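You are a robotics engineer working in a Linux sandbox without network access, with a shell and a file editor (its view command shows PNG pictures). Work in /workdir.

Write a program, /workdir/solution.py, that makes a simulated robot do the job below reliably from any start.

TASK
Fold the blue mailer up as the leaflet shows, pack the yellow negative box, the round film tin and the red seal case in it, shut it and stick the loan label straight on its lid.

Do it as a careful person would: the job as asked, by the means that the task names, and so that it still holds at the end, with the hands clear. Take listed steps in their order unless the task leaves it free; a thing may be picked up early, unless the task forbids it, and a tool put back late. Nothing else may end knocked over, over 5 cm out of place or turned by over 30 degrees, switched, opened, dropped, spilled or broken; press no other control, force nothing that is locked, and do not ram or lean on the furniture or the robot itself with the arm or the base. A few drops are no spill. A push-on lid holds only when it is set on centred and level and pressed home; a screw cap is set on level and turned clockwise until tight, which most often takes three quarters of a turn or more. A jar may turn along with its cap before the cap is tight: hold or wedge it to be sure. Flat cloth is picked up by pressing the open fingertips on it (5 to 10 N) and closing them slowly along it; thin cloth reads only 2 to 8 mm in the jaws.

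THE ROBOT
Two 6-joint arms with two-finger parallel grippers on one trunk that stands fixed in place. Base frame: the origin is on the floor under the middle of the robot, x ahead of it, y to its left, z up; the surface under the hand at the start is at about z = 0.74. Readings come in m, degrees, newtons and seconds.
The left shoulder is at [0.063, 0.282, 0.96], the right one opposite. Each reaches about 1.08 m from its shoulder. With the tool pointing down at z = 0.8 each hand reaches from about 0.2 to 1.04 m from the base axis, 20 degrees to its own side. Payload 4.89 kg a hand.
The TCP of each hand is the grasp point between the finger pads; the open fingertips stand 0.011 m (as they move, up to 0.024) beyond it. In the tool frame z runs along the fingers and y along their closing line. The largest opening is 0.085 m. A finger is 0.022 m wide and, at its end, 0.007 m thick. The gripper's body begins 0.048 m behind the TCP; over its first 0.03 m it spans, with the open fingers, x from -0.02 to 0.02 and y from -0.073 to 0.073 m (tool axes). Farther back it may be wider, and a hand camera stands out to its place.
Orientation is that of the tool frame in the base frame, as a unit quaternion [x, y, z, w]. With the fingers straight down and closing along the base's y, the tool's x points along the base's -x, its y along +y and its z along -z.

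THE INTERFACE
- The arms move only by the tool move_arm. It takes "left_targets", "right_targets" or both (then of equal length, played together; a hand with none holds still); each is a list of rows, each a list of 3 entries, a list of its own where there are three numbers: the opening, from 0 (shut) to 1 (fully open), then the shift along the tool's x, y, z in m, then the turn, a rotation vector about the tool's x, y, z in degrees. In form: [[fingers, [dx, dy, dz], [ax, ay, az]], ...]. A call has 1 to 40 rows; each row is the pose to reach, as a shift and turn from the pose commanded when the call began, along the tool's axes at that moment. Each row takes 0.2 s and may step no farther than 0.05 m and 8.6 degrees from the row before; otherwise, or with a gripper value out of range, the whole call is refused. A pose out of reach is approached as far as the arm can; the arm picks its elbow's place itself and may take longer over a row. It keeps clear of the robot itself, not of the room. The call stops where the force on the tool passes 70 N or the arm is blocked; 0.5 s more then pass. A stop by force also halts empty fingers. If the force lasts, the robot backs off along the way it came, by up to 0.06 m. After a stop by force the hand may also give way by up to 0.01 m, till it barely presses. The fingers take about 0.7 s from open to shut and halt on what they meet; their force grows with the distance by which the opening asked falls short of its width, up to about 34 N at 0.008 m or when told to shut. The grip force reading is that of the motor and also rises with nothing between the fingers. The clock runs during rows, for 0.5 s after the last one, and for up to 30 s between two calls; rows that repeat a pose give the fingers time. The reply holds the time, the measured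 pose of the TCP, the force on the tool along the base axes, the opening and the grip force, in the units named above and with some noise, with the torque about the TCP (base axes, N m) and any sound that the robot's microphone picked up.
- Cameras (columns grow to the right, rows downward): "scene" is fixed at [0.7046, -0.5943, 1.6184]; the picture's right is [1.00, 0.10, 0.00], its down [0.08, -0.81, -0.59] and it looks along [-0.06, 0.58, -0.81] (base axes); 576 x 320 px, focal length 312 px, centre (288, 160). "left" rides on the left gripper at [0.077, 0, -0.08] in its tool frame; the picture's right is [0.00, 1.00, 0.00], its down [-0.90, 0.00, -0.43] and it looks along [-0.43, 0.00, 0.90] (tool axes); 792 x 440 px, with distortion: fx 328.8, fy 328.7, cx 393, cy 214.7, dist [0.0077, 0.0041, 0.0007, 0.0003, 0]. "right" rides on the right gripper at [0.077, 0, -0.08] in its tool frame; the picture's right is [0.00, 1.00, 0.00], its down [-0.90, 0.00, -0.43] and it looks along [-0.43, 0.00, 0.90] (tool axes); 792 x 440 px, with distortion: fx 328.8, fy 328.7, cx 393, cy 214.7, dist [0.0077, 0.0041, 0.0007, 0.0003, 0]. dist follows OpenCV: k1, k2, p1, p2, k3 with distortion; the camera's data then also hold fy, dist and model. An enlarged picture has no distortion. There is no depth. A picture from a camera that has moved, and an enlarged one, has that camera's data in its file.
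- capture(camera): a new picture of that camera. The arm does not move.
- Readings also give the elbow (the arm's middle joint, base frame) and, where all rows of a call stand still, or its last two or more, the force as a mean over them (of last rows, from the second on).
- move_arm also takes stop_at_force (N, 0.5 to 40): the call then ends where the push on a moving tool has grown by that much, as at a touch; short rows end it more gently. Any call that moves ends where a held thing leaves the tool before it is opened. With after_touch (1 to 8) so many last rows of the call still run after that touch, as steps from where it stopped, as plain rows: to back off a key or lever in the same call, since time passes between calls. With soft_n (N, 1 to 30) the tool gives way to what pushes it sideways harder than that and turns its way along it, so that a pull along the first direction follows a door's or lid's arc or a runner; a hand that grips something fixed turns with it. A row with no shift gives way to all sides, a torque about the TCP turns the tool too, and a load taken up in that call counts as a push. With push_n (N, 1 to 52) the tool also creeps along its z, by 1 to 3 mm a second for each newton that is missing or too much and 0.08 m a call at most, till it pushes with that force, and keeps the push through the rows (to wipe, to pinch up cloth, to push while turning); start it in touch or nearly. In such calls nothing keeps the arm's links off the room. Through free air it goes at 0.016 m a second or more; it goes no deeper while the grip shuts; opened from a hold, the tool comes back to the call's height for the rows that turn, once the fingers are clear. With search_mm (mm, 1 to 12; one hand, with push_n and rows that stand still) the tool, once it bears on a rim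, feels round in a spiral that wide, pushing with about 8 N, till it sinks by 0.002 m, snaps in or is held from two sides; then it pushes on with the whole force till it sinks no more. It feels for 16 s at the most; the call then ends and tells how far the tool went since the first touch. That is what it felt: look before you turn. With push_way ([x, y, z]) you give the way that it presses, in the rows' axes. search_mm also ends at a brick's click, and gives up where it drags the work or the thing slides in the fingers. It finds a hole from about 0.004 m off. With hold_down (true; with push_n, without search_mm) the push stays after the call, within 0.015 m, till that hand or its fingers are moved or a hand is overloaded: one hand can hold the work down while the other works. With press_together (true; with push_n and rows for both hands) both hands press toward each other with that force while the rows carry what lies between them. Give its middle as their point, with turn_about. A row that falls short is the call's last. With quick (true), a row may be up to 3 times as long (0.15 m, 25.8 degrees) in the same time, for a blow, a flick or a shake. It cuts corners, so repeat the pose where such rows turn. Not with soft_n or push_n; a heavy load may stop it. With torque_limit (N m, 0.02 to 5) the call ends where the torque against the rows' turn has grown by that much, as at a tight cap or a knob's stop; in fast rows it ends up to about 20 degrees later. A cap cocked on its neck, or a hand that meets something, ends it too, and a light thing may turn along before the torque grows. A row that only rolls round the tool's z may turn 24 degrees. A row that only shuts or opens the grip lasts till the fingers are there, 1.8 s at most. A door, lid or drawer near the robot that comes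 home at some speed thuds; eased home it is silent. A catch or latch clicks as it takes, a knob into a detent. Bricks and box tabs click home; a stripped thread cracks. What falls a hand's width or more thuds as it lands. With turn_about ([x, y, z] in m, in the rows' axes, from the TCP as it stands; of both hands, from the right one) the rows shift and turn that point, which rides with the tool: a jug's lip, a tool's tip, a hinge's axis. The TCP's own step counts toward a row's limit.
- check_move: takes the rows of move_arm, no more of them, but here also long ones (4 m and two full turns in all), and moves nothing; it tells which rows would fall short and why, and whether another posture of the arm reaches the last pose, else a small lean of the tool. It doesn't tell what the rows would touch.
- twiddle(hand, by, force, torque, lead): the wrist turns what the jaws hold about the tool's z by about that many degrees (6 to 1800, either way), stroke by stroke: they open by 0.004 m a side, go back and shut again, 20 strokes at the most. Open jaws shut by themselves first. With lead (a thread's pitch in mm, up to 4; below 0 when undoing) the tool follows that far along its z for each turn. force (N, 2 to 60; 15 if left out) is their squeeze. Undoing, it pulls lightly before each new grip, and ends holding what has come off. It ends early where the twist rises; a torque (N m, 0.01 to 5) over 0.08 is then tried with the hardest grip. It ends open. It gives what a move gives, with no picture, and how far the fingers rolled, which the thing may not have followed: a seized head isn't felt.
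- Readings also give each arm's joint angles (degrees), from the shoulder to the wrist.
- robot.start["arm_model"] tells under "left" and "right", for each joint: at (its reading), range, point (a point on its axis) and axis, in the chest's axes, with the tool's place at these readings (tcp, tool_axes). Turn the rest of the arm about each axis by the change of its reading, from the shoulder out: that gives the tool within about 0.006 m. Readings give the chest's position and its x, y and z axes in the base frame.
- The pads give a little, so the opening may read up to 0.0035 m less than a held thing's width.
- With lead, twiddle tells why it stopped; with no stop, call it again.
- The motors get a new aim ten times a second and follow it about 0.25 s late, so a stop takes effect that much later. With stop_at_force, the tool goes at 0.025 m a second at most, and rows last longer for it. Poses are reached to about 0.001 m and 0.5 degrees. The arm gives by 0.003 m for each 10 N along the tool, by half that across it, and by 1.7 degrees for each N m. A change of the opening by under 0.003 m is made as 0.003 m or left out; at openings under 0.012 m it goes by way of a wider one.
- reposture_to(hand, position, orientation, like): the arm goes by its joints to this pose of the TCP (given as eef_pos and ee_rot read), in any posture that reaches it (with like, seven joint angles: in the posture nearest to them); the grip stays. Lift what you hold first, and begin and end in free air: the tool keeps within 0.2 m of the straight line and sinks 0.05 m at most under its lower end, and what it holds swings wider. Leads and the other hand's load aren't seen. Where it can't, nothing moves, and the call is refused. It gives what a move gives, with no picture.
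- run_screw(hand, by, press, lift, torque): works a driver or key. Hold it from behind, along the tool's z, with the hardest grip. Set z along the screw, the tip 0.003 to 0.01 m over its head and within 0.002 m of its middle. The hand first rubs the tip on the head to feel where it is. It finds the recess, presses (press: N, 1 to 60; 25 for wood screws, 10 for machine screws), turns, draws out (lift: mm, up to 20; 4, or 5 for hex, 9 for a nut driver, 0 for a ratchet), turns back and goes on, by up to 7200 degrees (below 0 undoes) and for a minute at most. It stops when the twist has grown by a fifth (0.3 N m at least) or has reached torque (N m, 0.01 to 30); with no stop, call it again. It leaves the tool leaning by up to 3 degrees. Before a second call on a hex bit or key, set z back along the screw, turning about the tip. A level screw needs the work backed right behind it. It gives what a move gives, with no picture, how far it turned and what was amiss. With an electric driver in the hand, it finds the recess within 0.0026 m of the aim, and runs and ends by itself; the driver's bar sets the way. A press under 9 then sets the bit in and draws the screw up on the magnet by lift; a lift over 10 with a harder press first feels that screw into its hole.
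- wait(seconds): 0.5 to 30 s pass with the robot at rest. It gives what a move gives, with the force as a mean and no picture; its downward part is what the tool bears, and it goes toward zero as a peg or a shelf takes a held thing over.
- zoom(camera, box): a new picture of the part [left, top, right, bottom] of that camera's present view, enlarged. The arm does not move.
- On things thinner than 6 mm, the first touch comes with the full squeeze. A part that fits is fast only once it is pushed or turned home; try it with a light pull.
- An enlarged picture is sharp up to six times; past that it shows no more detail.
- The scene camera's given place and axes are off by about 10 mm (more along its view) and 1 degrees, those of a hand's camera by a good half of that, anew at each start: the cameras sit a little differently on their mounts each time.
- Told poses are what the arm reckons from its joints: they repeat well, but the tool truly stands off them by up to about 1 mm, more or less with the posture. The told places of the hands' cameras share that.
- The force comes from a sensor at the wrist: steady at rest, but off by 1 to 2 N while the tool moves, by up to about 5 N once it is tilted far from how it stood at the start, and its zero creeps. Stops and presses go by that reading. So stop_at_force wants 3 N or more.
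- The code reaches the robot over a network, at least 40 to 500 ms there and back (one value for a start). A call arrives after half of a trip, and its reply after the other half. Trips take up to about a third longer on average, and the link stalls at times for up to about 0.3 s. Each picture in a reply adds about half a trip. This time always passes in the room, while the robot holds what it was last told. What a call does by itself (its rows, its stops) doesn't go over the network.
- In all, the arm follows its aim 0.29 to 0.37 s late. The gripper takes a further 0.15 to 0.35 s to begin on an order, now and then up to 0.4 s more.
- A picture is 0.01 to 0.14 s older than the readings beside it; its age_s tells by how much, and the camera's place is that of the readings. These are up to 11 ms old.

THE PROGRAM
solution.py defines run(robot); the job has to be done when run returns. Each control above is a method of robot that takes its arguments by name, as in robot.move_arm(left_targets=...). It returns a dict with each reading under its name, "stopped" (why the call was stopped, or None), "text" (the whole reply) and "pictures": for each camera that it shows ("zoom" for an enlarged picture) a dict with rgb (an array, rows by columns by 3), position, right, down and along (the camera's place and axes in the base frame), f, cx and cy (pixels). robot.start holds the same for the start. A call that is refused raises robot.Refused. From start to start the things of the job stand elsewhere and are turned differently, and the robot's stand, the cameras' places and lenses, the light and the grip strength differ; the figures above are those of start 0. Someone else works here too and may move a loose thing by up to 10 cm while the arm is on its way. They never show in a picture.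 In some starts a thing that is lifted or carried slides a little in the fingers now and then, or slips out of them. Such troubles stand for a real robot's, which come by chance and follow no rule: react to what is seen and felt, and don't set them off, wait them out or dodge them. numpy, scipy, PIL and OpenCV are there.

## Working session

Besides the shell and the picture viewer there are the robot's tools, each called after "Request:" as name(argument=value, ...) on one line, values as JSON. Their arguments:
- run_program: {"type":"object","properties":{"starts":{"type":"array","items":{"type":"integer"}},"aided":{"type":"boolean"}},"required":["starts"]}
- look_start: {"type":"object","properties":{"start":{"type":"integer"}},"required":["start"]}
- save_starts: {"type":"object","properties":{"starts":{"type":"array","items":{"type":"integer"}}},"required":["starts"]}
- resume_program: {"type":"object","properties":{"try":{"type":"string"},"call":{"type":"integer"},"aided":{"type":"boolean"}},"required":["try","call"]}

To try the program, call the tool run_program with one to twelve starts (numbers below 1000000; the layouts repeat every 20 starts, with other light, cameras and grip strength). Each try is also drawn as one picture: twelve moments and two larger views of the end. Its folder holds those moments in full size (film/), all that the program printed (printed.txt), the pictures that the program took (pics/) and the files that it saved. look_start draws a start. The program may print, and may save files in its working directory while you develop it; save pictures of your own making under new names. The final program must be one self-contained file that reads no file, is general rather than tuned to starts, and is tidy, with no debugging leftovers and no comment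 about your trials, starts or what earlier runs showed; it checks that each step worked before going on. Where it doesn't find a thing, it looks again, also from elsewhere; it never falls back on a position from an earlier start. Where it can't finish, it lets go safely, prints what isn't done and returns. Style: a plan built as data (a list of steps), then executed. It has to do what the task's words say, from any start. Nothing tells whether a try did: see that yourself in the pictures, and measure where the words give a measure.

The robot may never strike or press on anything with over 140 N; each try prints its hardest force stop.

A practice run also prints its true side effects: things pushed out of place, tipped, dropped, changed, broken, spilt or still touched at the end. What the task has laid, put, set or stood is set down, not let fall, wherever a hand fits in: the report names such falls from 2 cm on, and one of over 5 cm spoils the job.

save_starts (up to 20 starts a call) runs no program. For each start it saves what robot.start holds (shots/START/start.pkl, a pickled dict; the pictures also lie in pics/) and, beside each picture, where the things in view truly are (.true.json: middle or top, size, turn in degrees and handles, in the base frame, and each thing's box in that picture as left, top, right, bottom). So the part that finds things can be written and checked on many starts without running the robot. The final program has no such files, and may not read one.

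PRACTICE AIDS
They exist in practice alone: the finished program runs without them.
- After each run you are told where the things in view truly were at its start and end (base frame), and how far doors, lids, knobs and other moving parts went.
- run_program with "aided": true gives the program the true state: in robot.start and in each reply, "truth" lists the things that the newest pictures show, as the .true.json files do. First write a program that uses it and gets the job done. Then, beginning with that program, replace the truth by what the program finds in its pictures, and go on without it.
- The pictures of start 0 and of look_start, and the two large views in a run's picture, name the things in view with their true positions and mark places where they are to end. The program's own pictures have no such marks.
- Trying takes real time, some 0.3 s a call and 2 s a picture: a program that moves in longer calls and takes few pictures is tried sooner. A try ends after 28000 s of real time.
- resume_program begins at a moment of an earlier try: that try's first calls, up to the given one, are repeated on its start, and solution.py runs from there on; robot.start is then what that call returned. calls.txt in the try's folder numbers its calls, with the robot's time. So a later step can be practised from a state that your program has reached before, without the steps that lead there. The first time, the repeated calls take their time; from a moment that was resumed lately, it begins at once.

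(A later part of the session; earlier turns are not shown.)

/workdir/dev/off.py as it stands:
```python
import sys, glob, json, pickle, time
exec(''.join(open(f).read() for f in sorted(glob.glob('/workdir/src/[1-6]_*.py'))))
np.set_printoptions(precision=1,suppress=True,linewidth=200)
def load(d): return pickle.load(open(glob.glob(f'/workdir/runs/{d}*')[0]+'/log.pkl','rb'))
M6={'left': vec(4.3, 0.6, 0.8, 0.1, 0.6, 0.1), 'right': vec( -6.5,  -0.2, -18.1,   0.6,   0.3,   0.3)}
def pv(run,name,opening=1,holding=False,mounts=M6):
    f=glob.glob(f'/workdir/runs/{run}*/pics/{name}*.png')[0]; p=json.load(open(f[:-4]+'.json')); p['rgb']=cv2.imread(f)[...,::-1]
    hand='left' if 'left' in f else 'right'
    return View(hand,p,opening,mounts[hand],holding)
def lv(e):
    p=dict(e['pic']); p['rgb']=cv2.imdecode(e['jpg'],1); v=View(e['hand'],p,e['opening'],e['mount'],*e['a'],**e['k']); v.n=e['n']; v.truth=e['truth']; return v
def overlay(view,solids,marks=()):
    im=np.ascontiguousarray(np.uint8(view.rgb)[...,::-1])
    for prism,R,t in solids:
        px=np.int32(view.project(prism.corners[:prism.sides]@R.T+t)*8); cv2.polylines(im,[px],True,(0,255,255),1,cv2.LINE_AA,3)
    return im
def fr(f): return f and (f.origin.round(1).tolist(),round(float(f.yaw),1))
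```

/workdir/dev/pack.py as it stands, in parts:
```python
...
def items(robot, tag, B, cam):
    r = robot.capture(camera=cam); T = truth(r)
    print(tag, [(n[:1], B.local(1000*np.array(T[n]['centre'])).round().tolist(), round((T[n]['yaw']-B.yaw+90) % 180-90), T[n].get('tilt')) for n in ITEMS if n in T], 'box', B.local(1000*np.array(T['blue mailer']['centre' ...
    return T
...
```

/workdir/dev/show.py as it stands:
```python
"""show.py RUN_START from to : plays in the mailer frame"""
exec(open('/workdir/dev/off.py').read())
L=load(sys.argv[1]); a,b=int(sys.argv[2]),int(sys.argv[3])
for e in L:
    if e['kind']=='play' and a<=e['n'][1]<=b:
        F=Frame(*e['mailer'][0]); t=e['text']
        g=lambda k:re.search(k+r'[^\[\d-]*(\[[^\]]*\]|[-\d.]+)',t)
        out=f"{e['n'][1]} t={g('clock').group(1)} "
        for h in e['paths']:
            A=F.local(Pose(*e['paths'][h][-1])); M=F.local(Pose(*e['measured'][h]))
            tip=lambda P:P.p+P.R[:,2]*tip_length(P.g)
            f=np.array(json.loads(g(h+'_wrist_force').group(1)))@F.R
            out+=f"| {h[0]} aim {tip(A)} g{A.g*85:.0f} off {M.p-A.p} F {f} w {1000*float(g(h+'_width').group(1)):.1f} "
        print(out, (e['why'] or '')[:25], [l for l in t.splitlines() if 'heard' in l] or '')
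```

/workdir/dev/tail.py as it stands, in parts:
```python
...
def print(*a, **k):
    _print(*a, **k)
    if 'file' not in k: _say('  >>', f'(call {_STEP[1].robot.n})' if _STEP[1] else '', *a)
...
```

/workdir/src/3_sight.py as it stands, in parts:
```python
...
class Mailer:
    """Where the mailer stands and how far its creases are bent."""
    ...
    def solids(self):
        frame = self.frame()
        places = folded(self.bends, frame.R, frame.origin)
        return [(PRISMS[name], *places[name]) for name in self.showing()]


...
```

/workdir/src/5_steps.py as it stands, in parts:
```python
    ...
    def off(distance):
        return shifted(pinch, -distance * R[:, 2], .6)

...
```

```bash
cd /workdir; python3 dev/show.py 048_start100 190 275 | cut -c1-200; echo; python3 dev/show.py 048_start109 325 352 | cut -c1-200; echo; python3 dev/show.py 048_start103 160 184 | cut -c1-200
```

```text
190 t=452.6 | l aim [-40. 210. 173.] g85 off [-0.5  0.4  0. ] F [0.2 0.1 1. ] w 85.2   
191 t=455.1 | l aim [ -0.  205.6   9. ] g85 off [-0.8  0.7  0.5] F [-0.   0.5  1.1] w 85.2   
192 t=456.7 | l aim [ -0.9 206.3  -2.6] g85 off [ 0.1 -0.2  6.3] F [-0.5  0.9  1.1] w 85.2  stopped in row 5 (left ha 
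193 t=457.8 | l aim [ -0.  205.6   4.2] g85 off [-0.   0.2  0.3] F [-0.4  0.3  0.7] w 85.2   
194 t=461.1 | l aim [ -0.  187.6   4.2] g85 off [0.4 7.7 0. ] F [0.4 2.3 0.1] w 85.2  stopped in row 13 (left h 
195 t=468.6 | l aim [  0.4 156.9  58.5] g85 off [-0.1  1.1  1.3] F [-1.5  5.4  4.5] w 85.5   
196 t=470.3 | l aim [  0.4 195.4  84.2] g85 off [ 0.  -0.4 -0.1] F [-0.6  0.4  0. ] w 85.2   
197 t=473.2 | l aim [ -0. 253.   6.] g0 off [-0.1 -0.  -0.5] F [-0.   0.8  0.4] w 0.0   
198 t=481.3 | l aim [15.  96.  55.9] g59 off [0.2 1.  0.5] F [0.8 0.4 2.7] w 59.7   
199 t=483.8 | r aim [-33.  -80.   96.8] g0 off [-0.8  0.9  2.4] F [-0.9  0.5  1.3] w 0.0   
200 t=485.5 | l aim [15.  87.6 44. ] g47 off [0.7 0.4 0.5] F [-0.   0.3  2. ] w 46.8   
201 t=487.0 | l aim [15.  91.9 36. ] g38 off [1.  0.2 0. ] F [ 0.1 -0.4  1.9] w 36.9   
202 t=488.4 | l aim [15.  96.1 30. ] g30 off [1.2 0.2 0.7] F [0.9 0.8 3.3] w 30.3   
203 t=489.9 | l aim [ 15.  100.4  26. ] g21 off [0.5 0.1 1.8] F [1.5 0.4 5.9] w 23.1   
204 t=491.2 | l aim [ 15.  104.2  24. ] g14 off [0.5 0.4 1.7] F [-0.9  2.3  5.2] w 16.8   
205 t=493.1 | l aim [ 15.  105.1  20. ] g10 off [0.9 0.6 2.4] F [-0.6  2.3  7.8] w 11.1   
206 t=494.8 | l aim [ 15.  105.1  13. ] g10 off [0.3 0.5 3.7] F [-1.9  1.2 11. ] w 10.5   
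207 t=496.1 | l aim [ 15.  105.1  10. ] g10 off [0.3 0.6 6.2] F [-2.2  2.5 16.2] w 9.9   
208 t=497.4 | l aim [ 15.  105.1   7. ] g10 off [0.3 0.7 8.2] F [-1.9  2.5 21.6] w 9.9   
209 t=498.6 | l aim [ 15.  105.1   4. ] g10 off [ 0.3  0.6 10.8] F [-2.1  3.1 28. ] w 10.5   
210 t=500.0 | l aim [ 15.  105.1   1. ] g10 off [ 0.2  0.6 13.5] F [-2.   4.7 35.6] w 10.5   
211 t=501.3 | l aim [ 15.  105.1  -2. ] g10 off [ 0.1  0.5 16.2] F [-1.8  4.7 40.6] w 9.9   
213 t=505.5 | l aim [ 15.  105.1  -5. ] g10 off [ 0.9 -0.4 17.1] F [ 2.1  2.8 44.8] w 9.9   
214 t=506.4 | l aim [ 15.  105.1  13. ] g10 off [ 0.1 -0.3  0.7] F [1.  0.1 7.1] w 9.9   
215 t=508.7 | l aim [ 14.8 105.1  13.3] g26 off [-0.2 -0.4  0.8] F [ 0.9 -0.4  2.3] w 25.5   
216 t=511.6 | l aim [-40. 210. 160.] g0 off [-2.4  1.1 -1.2] F [ 0.2 -0.1  0.1] w 0.0   
217 t=515.2 | l aim [-20.  175.9 335.2] g85 off [ 0.2 -0.1 -0.2] F [-1.1  0.8  0.4] w 85.2 | r aim [ -20.  -175.9  335.2] g85 off [0.  0.5 0.1] F [-0.5  0.5  0.8] w 84.9   
220 t=520.0 | l aim [-33.   80.   96.8] g0 off [ 0.1 -1.1  0.3] F [-1.1  1.2  1.1] w 0.0   
222 t=522.0 | l aim [-8.  55.  12.8] g0 off [0.4 0.3 0.1] F [-1.7  1.5  1.5] w 0.0   
223 t=523.6 | l aim [-7.6 55.3 -5.2] g0 off [-0.   0.1 12.3] F [-0.9  1.2  2.4] w 0.0  stopped in row 5 (left ha 
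224 t=525.9 | l aim [-7.6 55.4  7.1] g0 off [-0.   0.2 -0.6] F [-7.6  2.9 30.5] w 0.0   
225 t=529.2 | r aim [ -40. -210.  173.] g85 off [-0.6  0.5  0.7] F [-0.5  0.1  0. ] w 84.9   
226 t=531.6 | r aim [   0.  -205.6    9. ] g85 off [ 0.1 -0.2 -0. ] F [-0.3  0.4  0.2] w 84.9   
227 t=533.4 | r aim [   0.1 -205.8   -3.1] g85 off [-0.6  0.2  6.3] F [-0.9  0.6  0.9] w 84.9  stopped in row 6 (right h 
228 t=534.6 | r aim [   0.  -205.6    3.7] g85 off [ 0.4 -0.4 -0. ] F [-1.   0.1  0. ] w 84.9   
229 t=536.2 | r aim [  -0.  -187.6    3.7] g85 off [  0.4 -15.2  -0.1] F [-0.3  1.8  1.4] w 85.2  stopped in row 5 (right h 
230 t=543.7 | r aim [   0.4 -164.3   57.9] g85 off [ 0.3 -1.5  1.2] F [-1.8 -5.   4.3] w 85.5   
231 t=546.2 | r aim [   0.4 -202.7   83.6] g85 off [ 0.9  0.7 -0.9] F [-1.   0.7  0. ] w 84.9   
232 t=548.9 | r aim [   0. -253.    6.] g0 off [ 0.5 -0.3 -0.1] F [-1.1  0.5  0. ] w 0.0   
233 t=557.0 | r aim [ 15.  -96.   55.9] g59 off [-0.5  0.4  0.2] F [0.4 2.8 2.5] w 60.3   
234 t=559.5 | l aim [-33.   80.   96.8] g0 off [-0.3 -0.5  1.3] F [-0.4  1.3  0.4] w 0.0   
235 t=561.2 | r aim [ 15.  -87.6  44. ] g47 off [ 0.1 -0.1 -0.2] F [0.5 2.7 1.9] w 47.1   
236 t=562.7 | r aim [ 15.  -91.9  36. ] g38 off [ 0.1  1.  -0.1] F [0.4 3.4 3. ] w 38.4   
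237 t=564.2 | r aim [ 15.  -96.1  30. ] g30 off [ 0.2  0.6 -0.5] F [-0.   3.5  2.3] w 30.0   
238 t=565.7 | r aim [  15.  -100.4   26. ] g21 off [-0.3  1.2  2.4] F [0.2 5.2 7.9] w 23.7   
239 t=566.9 | r aim [  15.  -104.2   24. ] g14 off [-0.2  2.3  4.3] F [-0.6  6.8 12.4] w 21.9   
240 t=568.2 | r aim [  15.  -105.1   20. ] g10 off [-0.2  2.8  8.3] F [-2.   8.3 21.5] w 21.6   
241 t=569.9 | r aim [  15.  -105.1   13. ] g10 off [-0.4  2.6 15.3] F [-3.7  7.8 37.1] w 21.3   
242 t=571.2 | r aim [  15.  -105.1   10. ] g10 off [-0.5  2.8 18. ] F [-5.   7.3 44.9] w 21.3   
243 t=572.5 | r aim [  15.  -105.1    7. ] g10 off [-0.6  2.8 20.5] F [-5.5  7.1 50.6] w 21.3   
244 t=573.9 | r aim [  15.  -105.1    4. ] g10 off [-0.3  2.9 21.4] F [-5.1  6.8 52.7] w 21.3   
245 t=575.9 | r aim [  15.  -105.1    1. ] g10 off [-1.3  0.3 13.9] F [-1.9 -0.5 34.5] w 13.2   
246 t=577.2 | r aim [  15.  -105.1   -2. ] g10 off [-1.4  0.2 16.6] F [-2.7  0.5 43. ] w 12.9   
247 t=578.5 | r aim [  15.  -105.1   -5. ] g10 off [-1.2  0.1 19.3] F [-6.1  0.8 50.7] w 12.9   
248 t=579.8 | r aim [  15.  -105.1   -8. ] g10 off [-1.2  0.1 22. ] F [-4.3  0.4 58.5] w 12.9   
249 t=580.7 | r aim [  15.  -105.1   13. ] g10 off [-0.9  0.   1.4] F [-2.2  3.9  9.3] w 12.3   
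250 t=583.4 | r aim [  14.8 -105.1   13.3] g26 off [-1.4 -0.1  2. ] F [0.3 2.6 2.2] w 26.1   
251 t=586.3 | r aim [ -40. -210.  160.] g0 off [0.4 1.  0.3] F [-0.5  0.4 -0.8] w 0.0   
252 t=589.8 | l aim [-20.  175.9 335.2] g85 off [ 0.5 -0.7  0.4] F [-0.4  0.8 -0.4] w 85.2 | r aim [ -20.  -175.9  335.2] g85 off [-0.6 -0.5 -0.3] F [-0.4 -0.1  0.3] w 85.2   
255 t=594.3 | l aim [-33.   80.   96.8] g0 off [ 1.   0.2 -0.1] F [-0.3  0.9  0.6] w 0.0   
257 t=596.4 | l aim [-8.  55.  12.8] g0 off [-0.2 -1.   0.1] F [-0.5  1.4  0.9] w 0.0   
258 t=598.1 | l aim [-8.2 54.  -5.2] g0 off [-0.   0.4 12.4] F [-0.8  0.8  1.8] w 0.0  stopped in row 5 (left ha 
259 t=600.4 | l aim [-8.2 54.4  7.2] g0 off [ 0.2  0.  -0.8] F [-7.1  2.7 30.2] w 0.0   
260 t=603.5 | r aim [ -40. -210.  173.] g85 off [-0.1  0.4  0.2] F [-0.4  0.7  0.3] w 85.2   
261 t=606.6 | r aim [   0. -253.    6.] g0 off [-0.2  0.3 -0.1] F [-0.8  0.2 -0.5] w 0.0   
262 t=614.7 | r aim [ 15.  -96.   55.9] g59 off [-0.5 -0.7  0.8] F [0.3 2.7 1. ] w 60.0   
263 t=617.1 | l aim [-33.   80.   96.8] g0 off [0.7 0.  1.6] F [-0.   1.3  0.2] w 0.0   
264 t=618.8 | r aim [ 15.  -87.6  44. ] g47 off [-0.3 -0.3  1.1] F [-0.2  1.9  0.7] w 47.1   
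265 t=620.3 | r aim [ 15.  -91.9  36. ] g38 off [-0.  -0.2  0.9] F [0.1 2.6 0.8] w 38.1   
266 t=621.8 | r aim [ 15.  -96.1  30. ] g30 off [-0.3  0.3  1.1] F [-0.   2.5  1.4] w 30.0   
267 t=623.3 | r aim [  15.  -100.4   26. ] g21 off [ 0.2 -0.4  0.4] F [0.4 2.5 0.8] w 21.3   
268 t=624.6 | r aim [  15.  -104.2   24. ] g14 off [-0.4 -0.5  0.2] F [0.1 3.  0.7] w 14.1   
269 t=625.9 | r aim [  15. -105.   20.] g10 off [ 0.1 -0.4  1.6] F [-0.1  2.   3.1] w 9.3   
270 t=627.6 | r aim [  15. -105.   13.] g10 off [ 0.3 -0.4  4.9] F [-0.2  2.1 10.2] w 9.6   ['heard: click, click']
271 t=628.5 | r aim [  15. -105.   13.] g10 off [ 0.3 -0.4  4.6] F [-0.4  2.1  9.7] w 9.6   
272 t=630.8 | r aim [  14.8 -105.    13.3] g26 off [ 0.2 -0.5  4.6] F [0.3 2.7 0.8] w 26.1   
273 t=633.7 | r aim [ -40. -210.  160.] g0 off [ 0.1 -1.1  0.4] F [-0.9 -0.  -0.3] w 0.0   
274 t=637.2 | l aim [-20.  175.9 335.2] g85 off [ 0.5  1.2 -0.5] F [-0.2  0.7 -0.4] w 85.2 | r aim [ -20.  -175.9  335.2] g85 off [ 0.  -0.   0.1] F [-0.9  0.1  0.6] w 85.2   

325 t=710.0 | l aim [ -0.1 205.1  -3.1] g85 off [-0.2 -0.3  6.4] F [-0.2  0.1  1.1] w 85.2  stopped in row 5 (left ha 
326 t=711.1 | l aim [ -0.  205.6   3.8] g85 off [ 0.8 -0.4  0. ] F [-0.2 -0.   0.7] w 85.2   
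327 t=714.2 | l aim [  0.  187.6   3.8] g85 off [-0.   8.8  0.5] F [0.9 0.7 0.6] w 85.2  stopped in row 13 (left h 
328 t=721.8 | l aim [ -0.  157.9  58.6] g85 off [1.  1.4 1.3] F [-1.2  6.4  5.1] w 85.5   
329 t=724.4 | l aim [ -0.  196.4  84.3] g85 off [ 0.5 -0.4 -0.8] F [-0.6 -0.9  0.8] w 85.2   
330 t=727.1 | l aim [ -0. 253.   6.] g0 off [0.6 0.  0.2] F [-0.4 -0.4  0.3] w 0.0   
331 t=735.3 | l aim [15.  96.  55.9] g59 off [-0.3 -0.2  0.1] F [-0.3 -1.9  3.6] w 59.7   
332 t=737.8 | r aim [-33.  -80.   96.8] g0 off [-0.1  1.2 -0.3] F [ 1.3 -0.1 -1. ] w 0.0   
333 t=739.5 | l aim [15.  87.6 44. ] g47 off [ 0.7  0.4 -0.5] F [ 0.7 -2.9  2.7] w 46.5   
334 t=741.0 | l aim [15.  91.9 36. ] g38 off [ 0.6 -0.1 -0.7] F [-0.7 -3.1  2.7] w 36.9   
336 t=743.7 | l aim [15.  96.1 30. ] g30 off [ 0.3 -0.5  0.9] F [-0.5 -2.9  4. ] w 30.3   
337 t=745.2 | l aim [ 15.  100.4  26. ] g21 off [ 0.3 -0.6  1.6] F [-0.6 -4.5  4.6] w 20.7   
338 t=748.0 | l aim [ 15.  104.2  24. ] g14 off [-0.2 -0.3  0.7] F [-0.2 -2.7  1.6] w 14.4   
339 t=749.4 | l aim [ 15. 105.  20.] g10 off [-0.7  0.7  2.7] F [-0.1 -1.7  4.1] w 10.8   
340 t=751.1 | l aim [ 15. 105.  13.] g10 off [-0.8  0.4  3.9] F [ 0.  -0.3  7.6] w 9.6   
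341 t=752.4 | l aim [ 15. 105.  10.] g10 off [-0.6  0.6  6.4] F [-4.2 -0.5 13.7] w 9.6   
342 t=753.7 | l aim [ 15. 105.   7.] g10 off [-1.   0.6  8.6] F [-4.  -0.5 20. ] w 9.3   
343 t=755.0 | l aim [ 15. 105.   4.] g10 off [-1.   0.5 10.9] F [-4.3 -0.1 25.1] w 9.3   
344 t=756.3 | l aim [ 15. 105.   1.] g10 off [-1.   0.4 13.5] F [-4.7  0.6 31.4] w 9.6   
345 t=757.6 | l aim [ 15. 105.  -2.] g10 off [-0.9  0.6 16.3] F [-5.   0.7 36. ] w 9.6   
346 t=758.9 | l aim [ 15. 105.  -5.] g10 off [-0.9  0.6 19.1] F [-5.2  1.6 42.3] w 9.6   
348 t=763.8 | l aim [ 15. 105.  -8.] g10 off [ 0.3 -0.2 20.2] F [-3.4  0.2 49.8] w 9.6   
349 t=764.7 | l aim [ 15. 105.  13.] g10 off [-0.6 -0.1  0.6] F [-0.8 -2.8  5.7] w 9.9   
350 t=767.0 | l aim [ 14.8 105.   13.3] g26 off [-0.7 -0.2  0.7] F [ 0.5 -2.9  2.1] w 25.2   
351 t=769.9 | l aim [-40. 210. 160.] g0 off [-2.5  0.8 -2. ] F [ 0.  -0.7  0.5] w 0.0   
352 t=773.5 | l aim [-20.  175.9 335.2] g85 off [-0.1 -0.8 -0. ] F [-1.1 -0.5  1.2] w 85.2 | r aim [ -20.  -175.9  335.2] g85 off [ 0.1 -0.1 -0.6] F [ 0.6  0.3 -0.7] w 85.2   

160 t=405.5 | l aim [  0.  205.6   4.2] g85 off [-0.1  0.3 -0.3] F [-0.8 -1.1 -0.3] w 84.7   
161 t=408.6 | l aim [  0.  187.6   4.2] g85 off [0.1 9.2 0.1] F [ 0.3  1.4 -0.1] w 85.1  stopped in row 12 (left h 
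162 t=416.1 | l aim [  0.1 158.4  58.6] g85 off [0.5 0.9 1.8] F [0.2 4.8 4.5] w 85.8   
163 t=417.7 | l aim [  0.1 196.8  84.3] g85 off [-0.1  0.2 -0.5] F [-0.7 -0.2 -0.6] w 84.7   
164 t=420.4 | l aim [ -0. 253.   6.] g0 off [ 0.1 -0.4  0.4] F [-0.6 -0.5  0. ] w 0.0   
165 t=428.5 | l aim [15.  96.  55.9] g59 off [0.2 0.4 0.3] F [-0.8 -1.   1.4] w 59.2   
166 t=430.9 | r aim [-33.  -80.   96.8] g0 off [-0.1 -0.3  0.7] F [-0.9 -0.9 -0.6] w 0.0   
167 t=432.6 | l aim [15.  87.6 44. ] g47 off [ 0.5  0.3 -0.2] F [-1.  -0.5  0.5] w 47.6   
168 t=434.1 | l aim [15.  91.9 36. ] g38 off [ 0.8  0.2 -0.6] F [-0.1 -0.8  0.6] w 38.5   
169 t=435.6 | l aim [15.  96.1 30. ] g30 off [0.6 0.1 0.2] F [-1.1 -1.3  2. ] w 30.1   
170 t=437.8 | l aim [ 15.  100.4  26. ] g21 off [ 0.6 -0.4  1.4] F [-1.5 -0.5  3.7] w 22.7   
171 t=439.0 | l aim [ 15.  104.2  24. ] g14 off [0.5 0.4 1. ] F [ 0.2 -1.1  4. ] w 16.4   
172 t=441.1 | l aim [ 15. 105.  20.] g10 off [1.  0.8 2.3] F [-1.6  1.8  6.7] w 11.2   
173 t=442.8 | l aim [ 15. 105.  13.] g10 off [0.9 0.8 4.1] F [ 0.5  0.8 11.6] w 10.9   
174 t=444.0 | l aim [ 15. 105.  10.] g10 off [0.6 0.9 6.4] F [-2.1  2.6 16.8] w 10.5   
175 t=445.3 | l aim [ 15. 105.   7.] g10 off [0.8 0.9 8.5] F [-3.7  0.7 22.4] w 10.9   
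176 t=446.6 | l aim [ 15. 105.   4.] g10 off [ 0.8  0.9 11.2] F [-3.8  1.1 30.2] w 10.9   
177 t=447.8 | l aim [ 15. 105.   1.] g10 off [ 0.7  1.  14. ] F [-3.5  1.5 35.3] w 10.9   
178 t=449.1 | l aim [ 15. 105.  -2.] g10 off [ 0.7  1.1 16.7] F [-3.4  1.7 42.9] w 10.9   
179 t=450.4 | l aim [ 15. 105.  -5.] g10 off [ 0.6  1.1 19.4] F [-2.7  1.6 50.3] w 10.9   
180 t=451.6 | l aim [ 15. 105.  -8.] g10 off [ 0.2  1.1 22.1] F [-2.   2.3 58.3] w 10.9   
181 t=452.5 | l aim [ 15. 105.  13.] g10 off [0.4 0.9 2.2] F [-1.7 -0.6  8.8] w 10.9   
182 t=455.0 | l aim [ 14.8 105.   13.3] g26 off [0.3 1.5 3. ] F [-0.5  0.6  1.7] w 25.9   
183 t=458.1 | l aim [-40. 210. 160.] g0 off [ 0.3  0.5 -0.6] F [-2.2 -0.5 -3.2] w 9.1   
184 t=461.6 | l aim [-20.  175.9 335.2] g85 off [-0.3  1.2  0.2] F [-0.7 -0.3 -0.4] w 85.1 | r aim [ -20.  -175.9  335.2] g85 off [ 0.4  0.7 -0.1] F [-1.9 -0.7 -0.8] w 85.1   
```

```bash
cd /workdir; ls runs/026_start6; tail -50 runs/026_start6/printed.txt | cut -c1-220; ls runs/048_start100/film runs/048_start100/pics | head -60
```

```text
calls.txt
film
film.png
pics
printed.txt
solution.py
left done [629. -54. 741.] -3.0 0 back 88 front 88 Lbear 90 Lfear 90 Linner 88 Louter 90 Ltop 91 Rbear 87 Rfear 88
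pry True True z 0.4 edge err [0.5 2.5 0.4] F [ 1.  -1.6 -0.5]
    [  0.4 -14.7  -0.6]    [  0.3 -13.6   0.1]    [  0.3 -12.3   1.1]    [  2.5 -10.3   3. ]    [ 0.9 -6.5  2.7]    [ 2.1 -3.1  1.9]
pried [633. -52. 741.] -4.0 0 Rinner 53 Rtop 14
rest  Rinner 23 Rtop 0
((0, 22), (0, 30), (2, 42)) [-1.4 -1.9  0.2]  Rinner 36 Router 1 Rtop 6
((6, 52), (12, 55)) [ 0.7 -1.6  0.1]  Rinner 47 Router 10 Rtop 10
((20, 55), (30, 55)) [ 0.3 -2.   0.1]  Rinner 50 Router 25 Rtop 12
[ 2.9 -0.1  2.4]rolled  Rfear 90 Rinner 105 Router 90
0.55 47.2 0.5 [ 3.3 -0.8  0.9]
0.45 37.2 0.6 [3.3 0.6 1.7]
0.35 29.2 1.2 [1.6 0.8 3.8]
0.25 22.8 5.2 [2.9 0.6 4.8]
0.16 17.6 12.8 [ 3.  -0.5  4.5]
0.115 11.6 6.3 [ 1.5 -3.4  8. ]
14 10.8 [ 1.8 -2.   6.5] [  15.8 -106.1   17.1] False [632. -55. 741.] -3.0 0 Rbear 90 Rinner 121 Rtop 57
9 10.0 [ 3.4 -3.2 15.5] [  15.4 -105.5   14.8] False [630. -53. 742.] -2.0 0 Rinner 111 Rtop 69
6 10.0 [ 2.1 -4.  20.3] [  15.6 -105.3   13.8] True  front 89 Rinner 100 Rtop 80
done [630. -53. 741.] -2.0 0 Rtop 79
end  
runs/048_start100/film:
00_0s.png
01_27s.png
02_67s.png
03_97s.png
04_139s.png
05_179s.png
06_250s.png
07_311s.png
08_386s.png
09_481s.png
10_663s.png
11_752s.png

runs/048_start100/pics:
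000_left.json
000_left.png
000_right.json
000_right.png
000_scene.json
000_scene.png
002_left.json
002_left.png
003_right.json
003_right.png
006_left.json
006_left.png
007_right.json
007_right.png
010_left.json
010_left.png
012_left.json
012_left.png
014_right.json
014_right.png
017_right.json
017_right.png
019_left.json
019_left.png
020_right.json
020_right.png
023_left.json
023_left.png
033_left.json
033_left.png
034_right.json
034_right.png
037_left.json
037_left.png
073_left.json
073_left.png
074_right.json
074_right.png
077_left.json
077_left.png
102_left.json
102_left.png
103_right.json
103_right.png
106_left.json
```

```bash
cd /workdir; cat > /tmp/a.py <<'E'
exec(open('/workdir/dev/off.py').read())
L=load('048_start100')
V={e['n']:e for e in L if e['kind']=='view'}
T=[e for e in L if e['kind']=='track']
ims=[]
for t in T:
    if t['ns'][0] in (172,333):
        m=Mailer(*t['got'])
        row=[]
        for n in t['ns']:
            v=lv(V[n]); im=overlay(v,m.solids()); row.append(im[:, 130:660])
        ims.append(np.hstack(row))
cv2.imwrite('/workdir/view/a.png',cv2.resize(np.vstack(ims),None,fx=1.5,fy=1.5))
E
python3 /tmp/a.py
```

```text
(no output)
```

View /workdir/view/a.png

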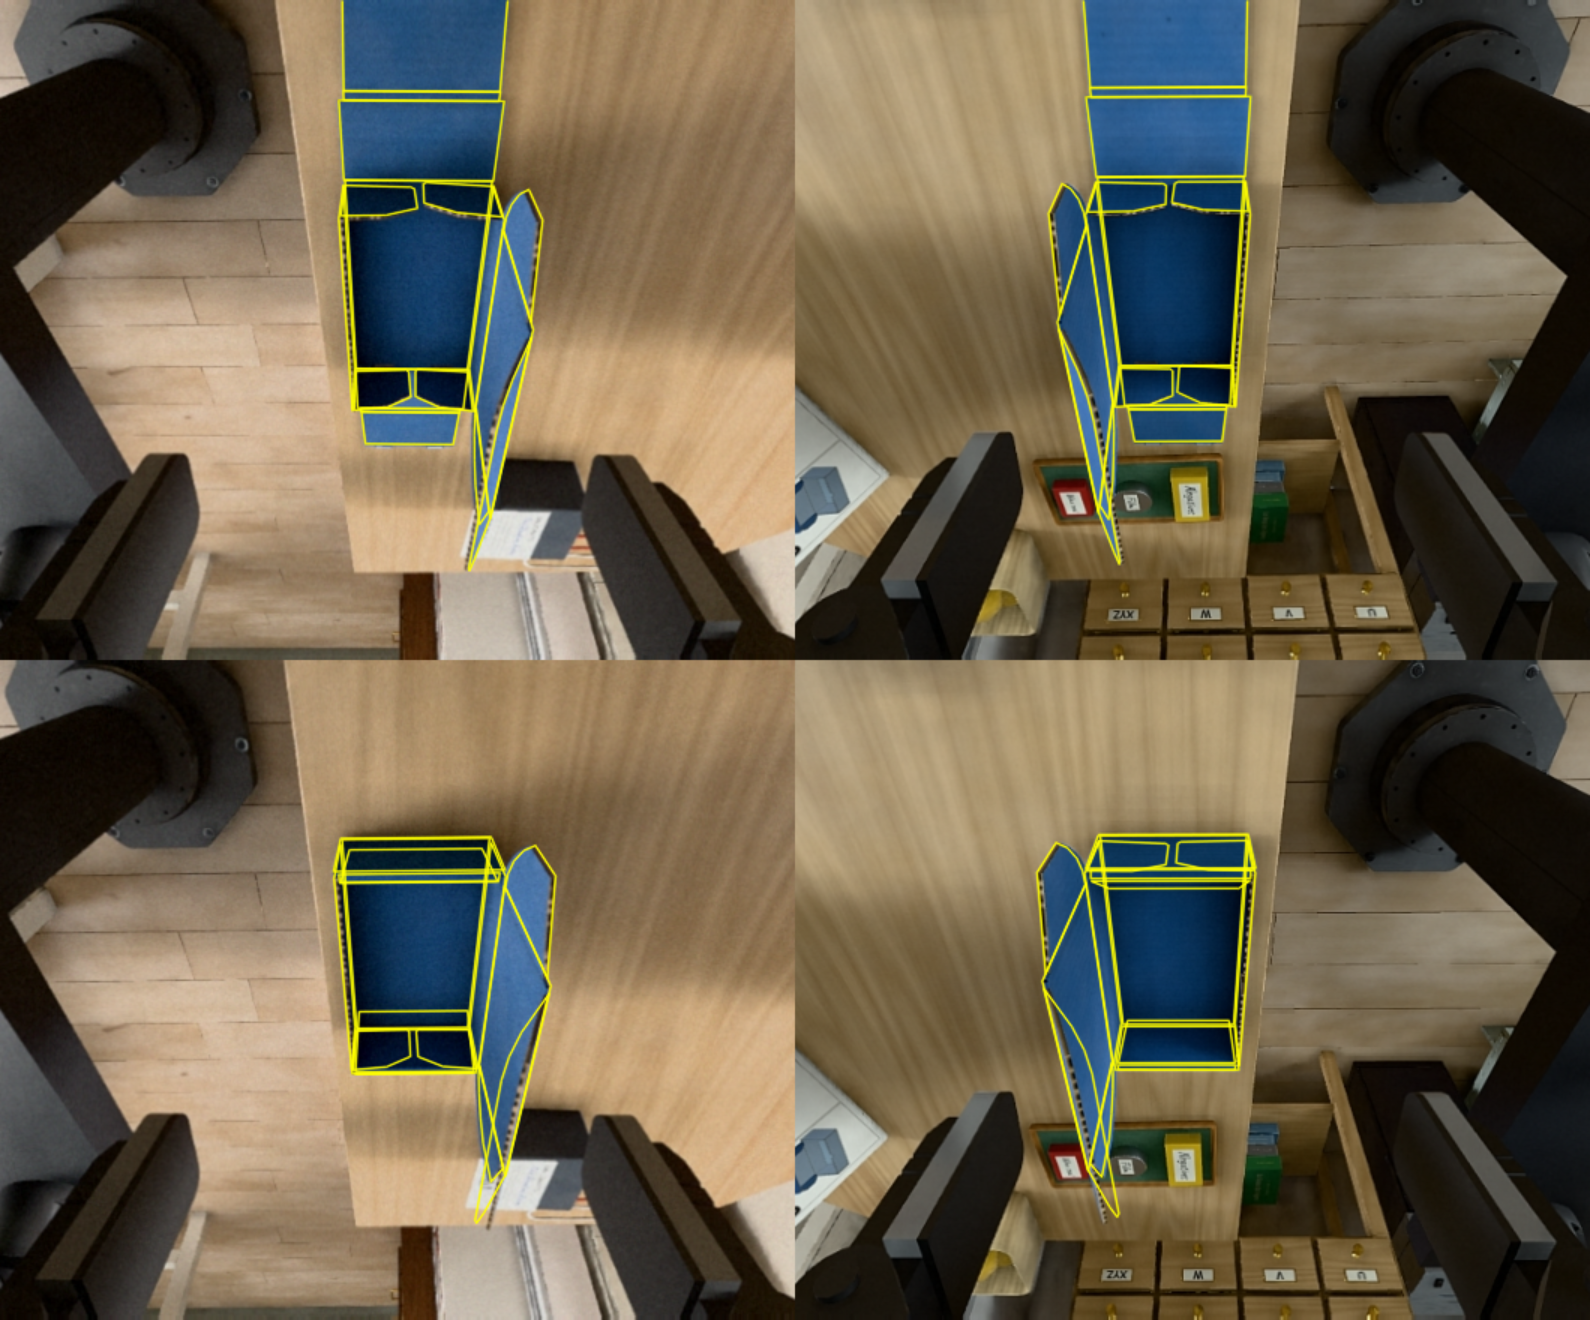

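```bash
cd /workdir; cat > /tmp/a.py <<'E'
exec(open('/workdir/dev/off.py').read())
L=load('048_start100')
V={e['n']:e for e in L if e['kind']=='view'}
T=[e for e in L if e['kind']=='track']
ims=[]
for t in T:
    print(t['ns'], round(t['fit'],2), t['got'][0], {k:round(v) for k,v in t['got'][1].items() if k in('back','lid','flap','Lwing','Rwing','front')}, {k:round(v,1) for k,v in t['true'].items() if k in('x','y','yaw','back','lid','flap','Lwing','Rwing','front')})
    if t['ns'][0] in (183,218):
        m=Mailer(*t['got'])
        row=[]
        for n in t['ns']:
            v=lv(V[n]); im=overlay(v,m.solids()); row.append(im[:, 130:660])
        ims.append(np.hstack(row))
cv2.imwrite('/workdir/view/a.png',cv2.resize(np.vstack(ims),None,fx=1.5,fy=1.5))
E
python3 /tmp/a.py
```

```text
[16, 17] 0.87 [624.4 -34.4 -21.7] {'front': 0, 'back': 0, 'lid': 0, 'flap': 0, 'Lwing': 0, 'Rwing': 0} {'x': 624.0, 'y': -36.0, 'yaw': -22.0}
[27, 28] 0.84 [535.9 -20.6  -6. ] {'front': 1, 'back': 0, 'lid': 0, 'flap': 1, 'Lwing': 0, 'Rwing': 0} {'Lwing': 0.0, 'x': 536.0, 'y': -21.0, 'yaw': -6.0}
[56, 57] 0.89 [535.1 -22.   -7.1] {'front': 1, 'back': 89, 'lid': -19, 'flap': 25, 'Lwing': 0, 'Rwing': 0} {'Rwing': 0.0, 'flap': 24.8, 'Lwing': 0.0, 'lid': -19.3, 'x': 535.0, 'y': -23.0, 'yaw': -7.0}
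[79, 80] 0.98 [537.6 -22.2  -6.2] {'front': 92, 'back': 87, 'lid': -19, 'flap': 25, 'Lwing': 0, 'Rwing': 0} {'Lwing': 0.0, 'Rwing': 0.0, 'flap': 24.9, 'lid': -19.2, 'x': 538.0, 'y': -23.0, 'yaw': -6.0}
[90, 91] 0.97 [544.6 -18.7  -2.5] {'front': 89, 'back': 80, 'lid': -20, 'flap': 26, 'Lwing': 0, 'Rwing': 0} {'Lwing': 0.0, 'Rwing': 0.0, 'flap': 24.9, 'lid': -20.5, 'x': 545.0, 'y': -20.0, 'yaw': -3.0}
[101, 102] 0.97 [544.8 -18.4  -2.3] {'front': 89, 'back': 80, 'lid': -20, 'flap': 25, 'Lwing': 0, 'Rwing': 0} {'Lwing': 0.0, 'Rwing': 0.0, 'flap': 24.9, 'lid': -20.5, 'x': 545.0, 'y': -20.0, 'yaw': -2.0}
[112, 113] 0.96 [544.9 -18.3  -2.2] {'front': 89, 'back': 80, 'lid': -20, 'flap': 25, 'Lwing': 1, 'Rwing': 0} {'Rwing': 0.0, 'Lwing': 0.0, 'flap': 24.9, 'lid': -20.5, 'x': 545.0, 'y': -19.0, 'yaw': -2.0}
[123, 124] 0.97 [545.2 -18.1  -2. ] {'front': 89, 'back': 80, 'lid': -20, 'flap': 25, 'Lwing': 1, 'Rwing': 0} {'Rwing': 0.0, 'Lwing': 0.0, 'flap': 24.9, 'lid': -20.5, 'x': 545.0, 'y': -19.0, 'yaw': -2.0}
[140, 141] 0.97 [546.5 -18.1  -1.6] {'front': 81, 'back': 80, 'lid': -20, 'flap': 25, 'Lwing': 1, 'Rwing': 0} {'Lwing': 0.0, 'Rwing': 0.0, 'flap': 24.9, 'lid': -20.3, 'x': 546.0, 'y': -19.0, 'yaw': -2.0}
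[157, 158] 0.96 [546.6 -18.   -1.5] {'front': 79, 'back': 75, 'lid': -20, 'flap': 25, 'Lwing': 1, 'Rwing': 0} {'Rwing': 0.0, 'Lwing': 0.0, 'flap': 24.9, 'lid': -20.3, 'x': 547.0, 'y': -19.0, 'yaw': -2.0}
[172, 173] 0.94 [547.4 -18.   -1. ] {'front': 92, 'back': 91, 'lid': 0, 'flap': 25, 'Lwing': 0, 'Rwing': 0} {'flap': 25.1, 'Lwing': 0.0, 'Rwing': 0.0, 'lid': -0.0, 'x': 547.0, 'y': -19.0, 'yaw': -1.0}
[183, 184] 0.71 [545.3 -39.1  -1. ] {'front': 92, 'back': 90, 'lid': 1, 'flap': 27, 'Lwing': -5, 'Rwing': -5} {'flap': 25.1, 'Rwing': 0.0, 'Lwing': 0.0, 'lid': -0.5, 'x': 545.0, 'y': -40.0, 'yaw': -1.0}
[218, 219] 0.74 [542.  -37.5  -2.2] {'front': 91, 'back': 89, 'lid': -1, 'flap': 36, 'Lwing': -1, 'Rwing': 0} {'flap': 25.1, 'Rwing': 0.0, 'Lwing': 0.0, 'lid': -1.0, 'x': 542.0, 'y': -39.0, 'yaw': -2.0}
[253, 254] 0.64 [541.4 -38.1  -1. ] {'front': 91, 'back': 89, 'lid': -1, 'flap': 37, 'Lwing': -1, 'Rwing': 0} {'flap': 25.1, 'Lwing': 0.0, 'Rwing': 0.0, 'lid': -1.4, 'x': 541.0, 'y': -39.0, 'yaw': -1.0}
[275, 276] 0.63 [541.5 -37.4  -0.7] {'front': 91, 'back': 89, 'lid': -1, 'flap': 38, 'Lwing': 0, 'Rwing': 0} {'flap': 25.1, 'Lwing': 0.0, 'Rwing': 0.0, 'lid': -1.5, 'x': 541.0, 'y': -38.0, 'yaw': -1.0}
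[304, 305] 0.66 [541.1 -36.5  -0.5] {'front': 91, 'back': 89, 'lid': -1, 'flap': 37, 'Lwing': 0, 'Rwing': 0} {'flap': 25.1, 'Rwing': 0.0, 'Lwing': 0.0, 'lid': -1.6, 'x': 541.0, 'y': -38.0, 'yaw': -1.0}
[333, 334] 0.63 [540.9 -35.9  -0.2] {'front': 90, 'back': 89, 'lid': -1, 'flap': 37, 'Lwing': 0, 'Rwing': 0} {'flap': 25.1, 'Lwing': 0.0, 'Rwing': 0.0, 'lid': -1.6, 'x': 541.0, 'y': -37.0, 'yaw': 0.0}
```

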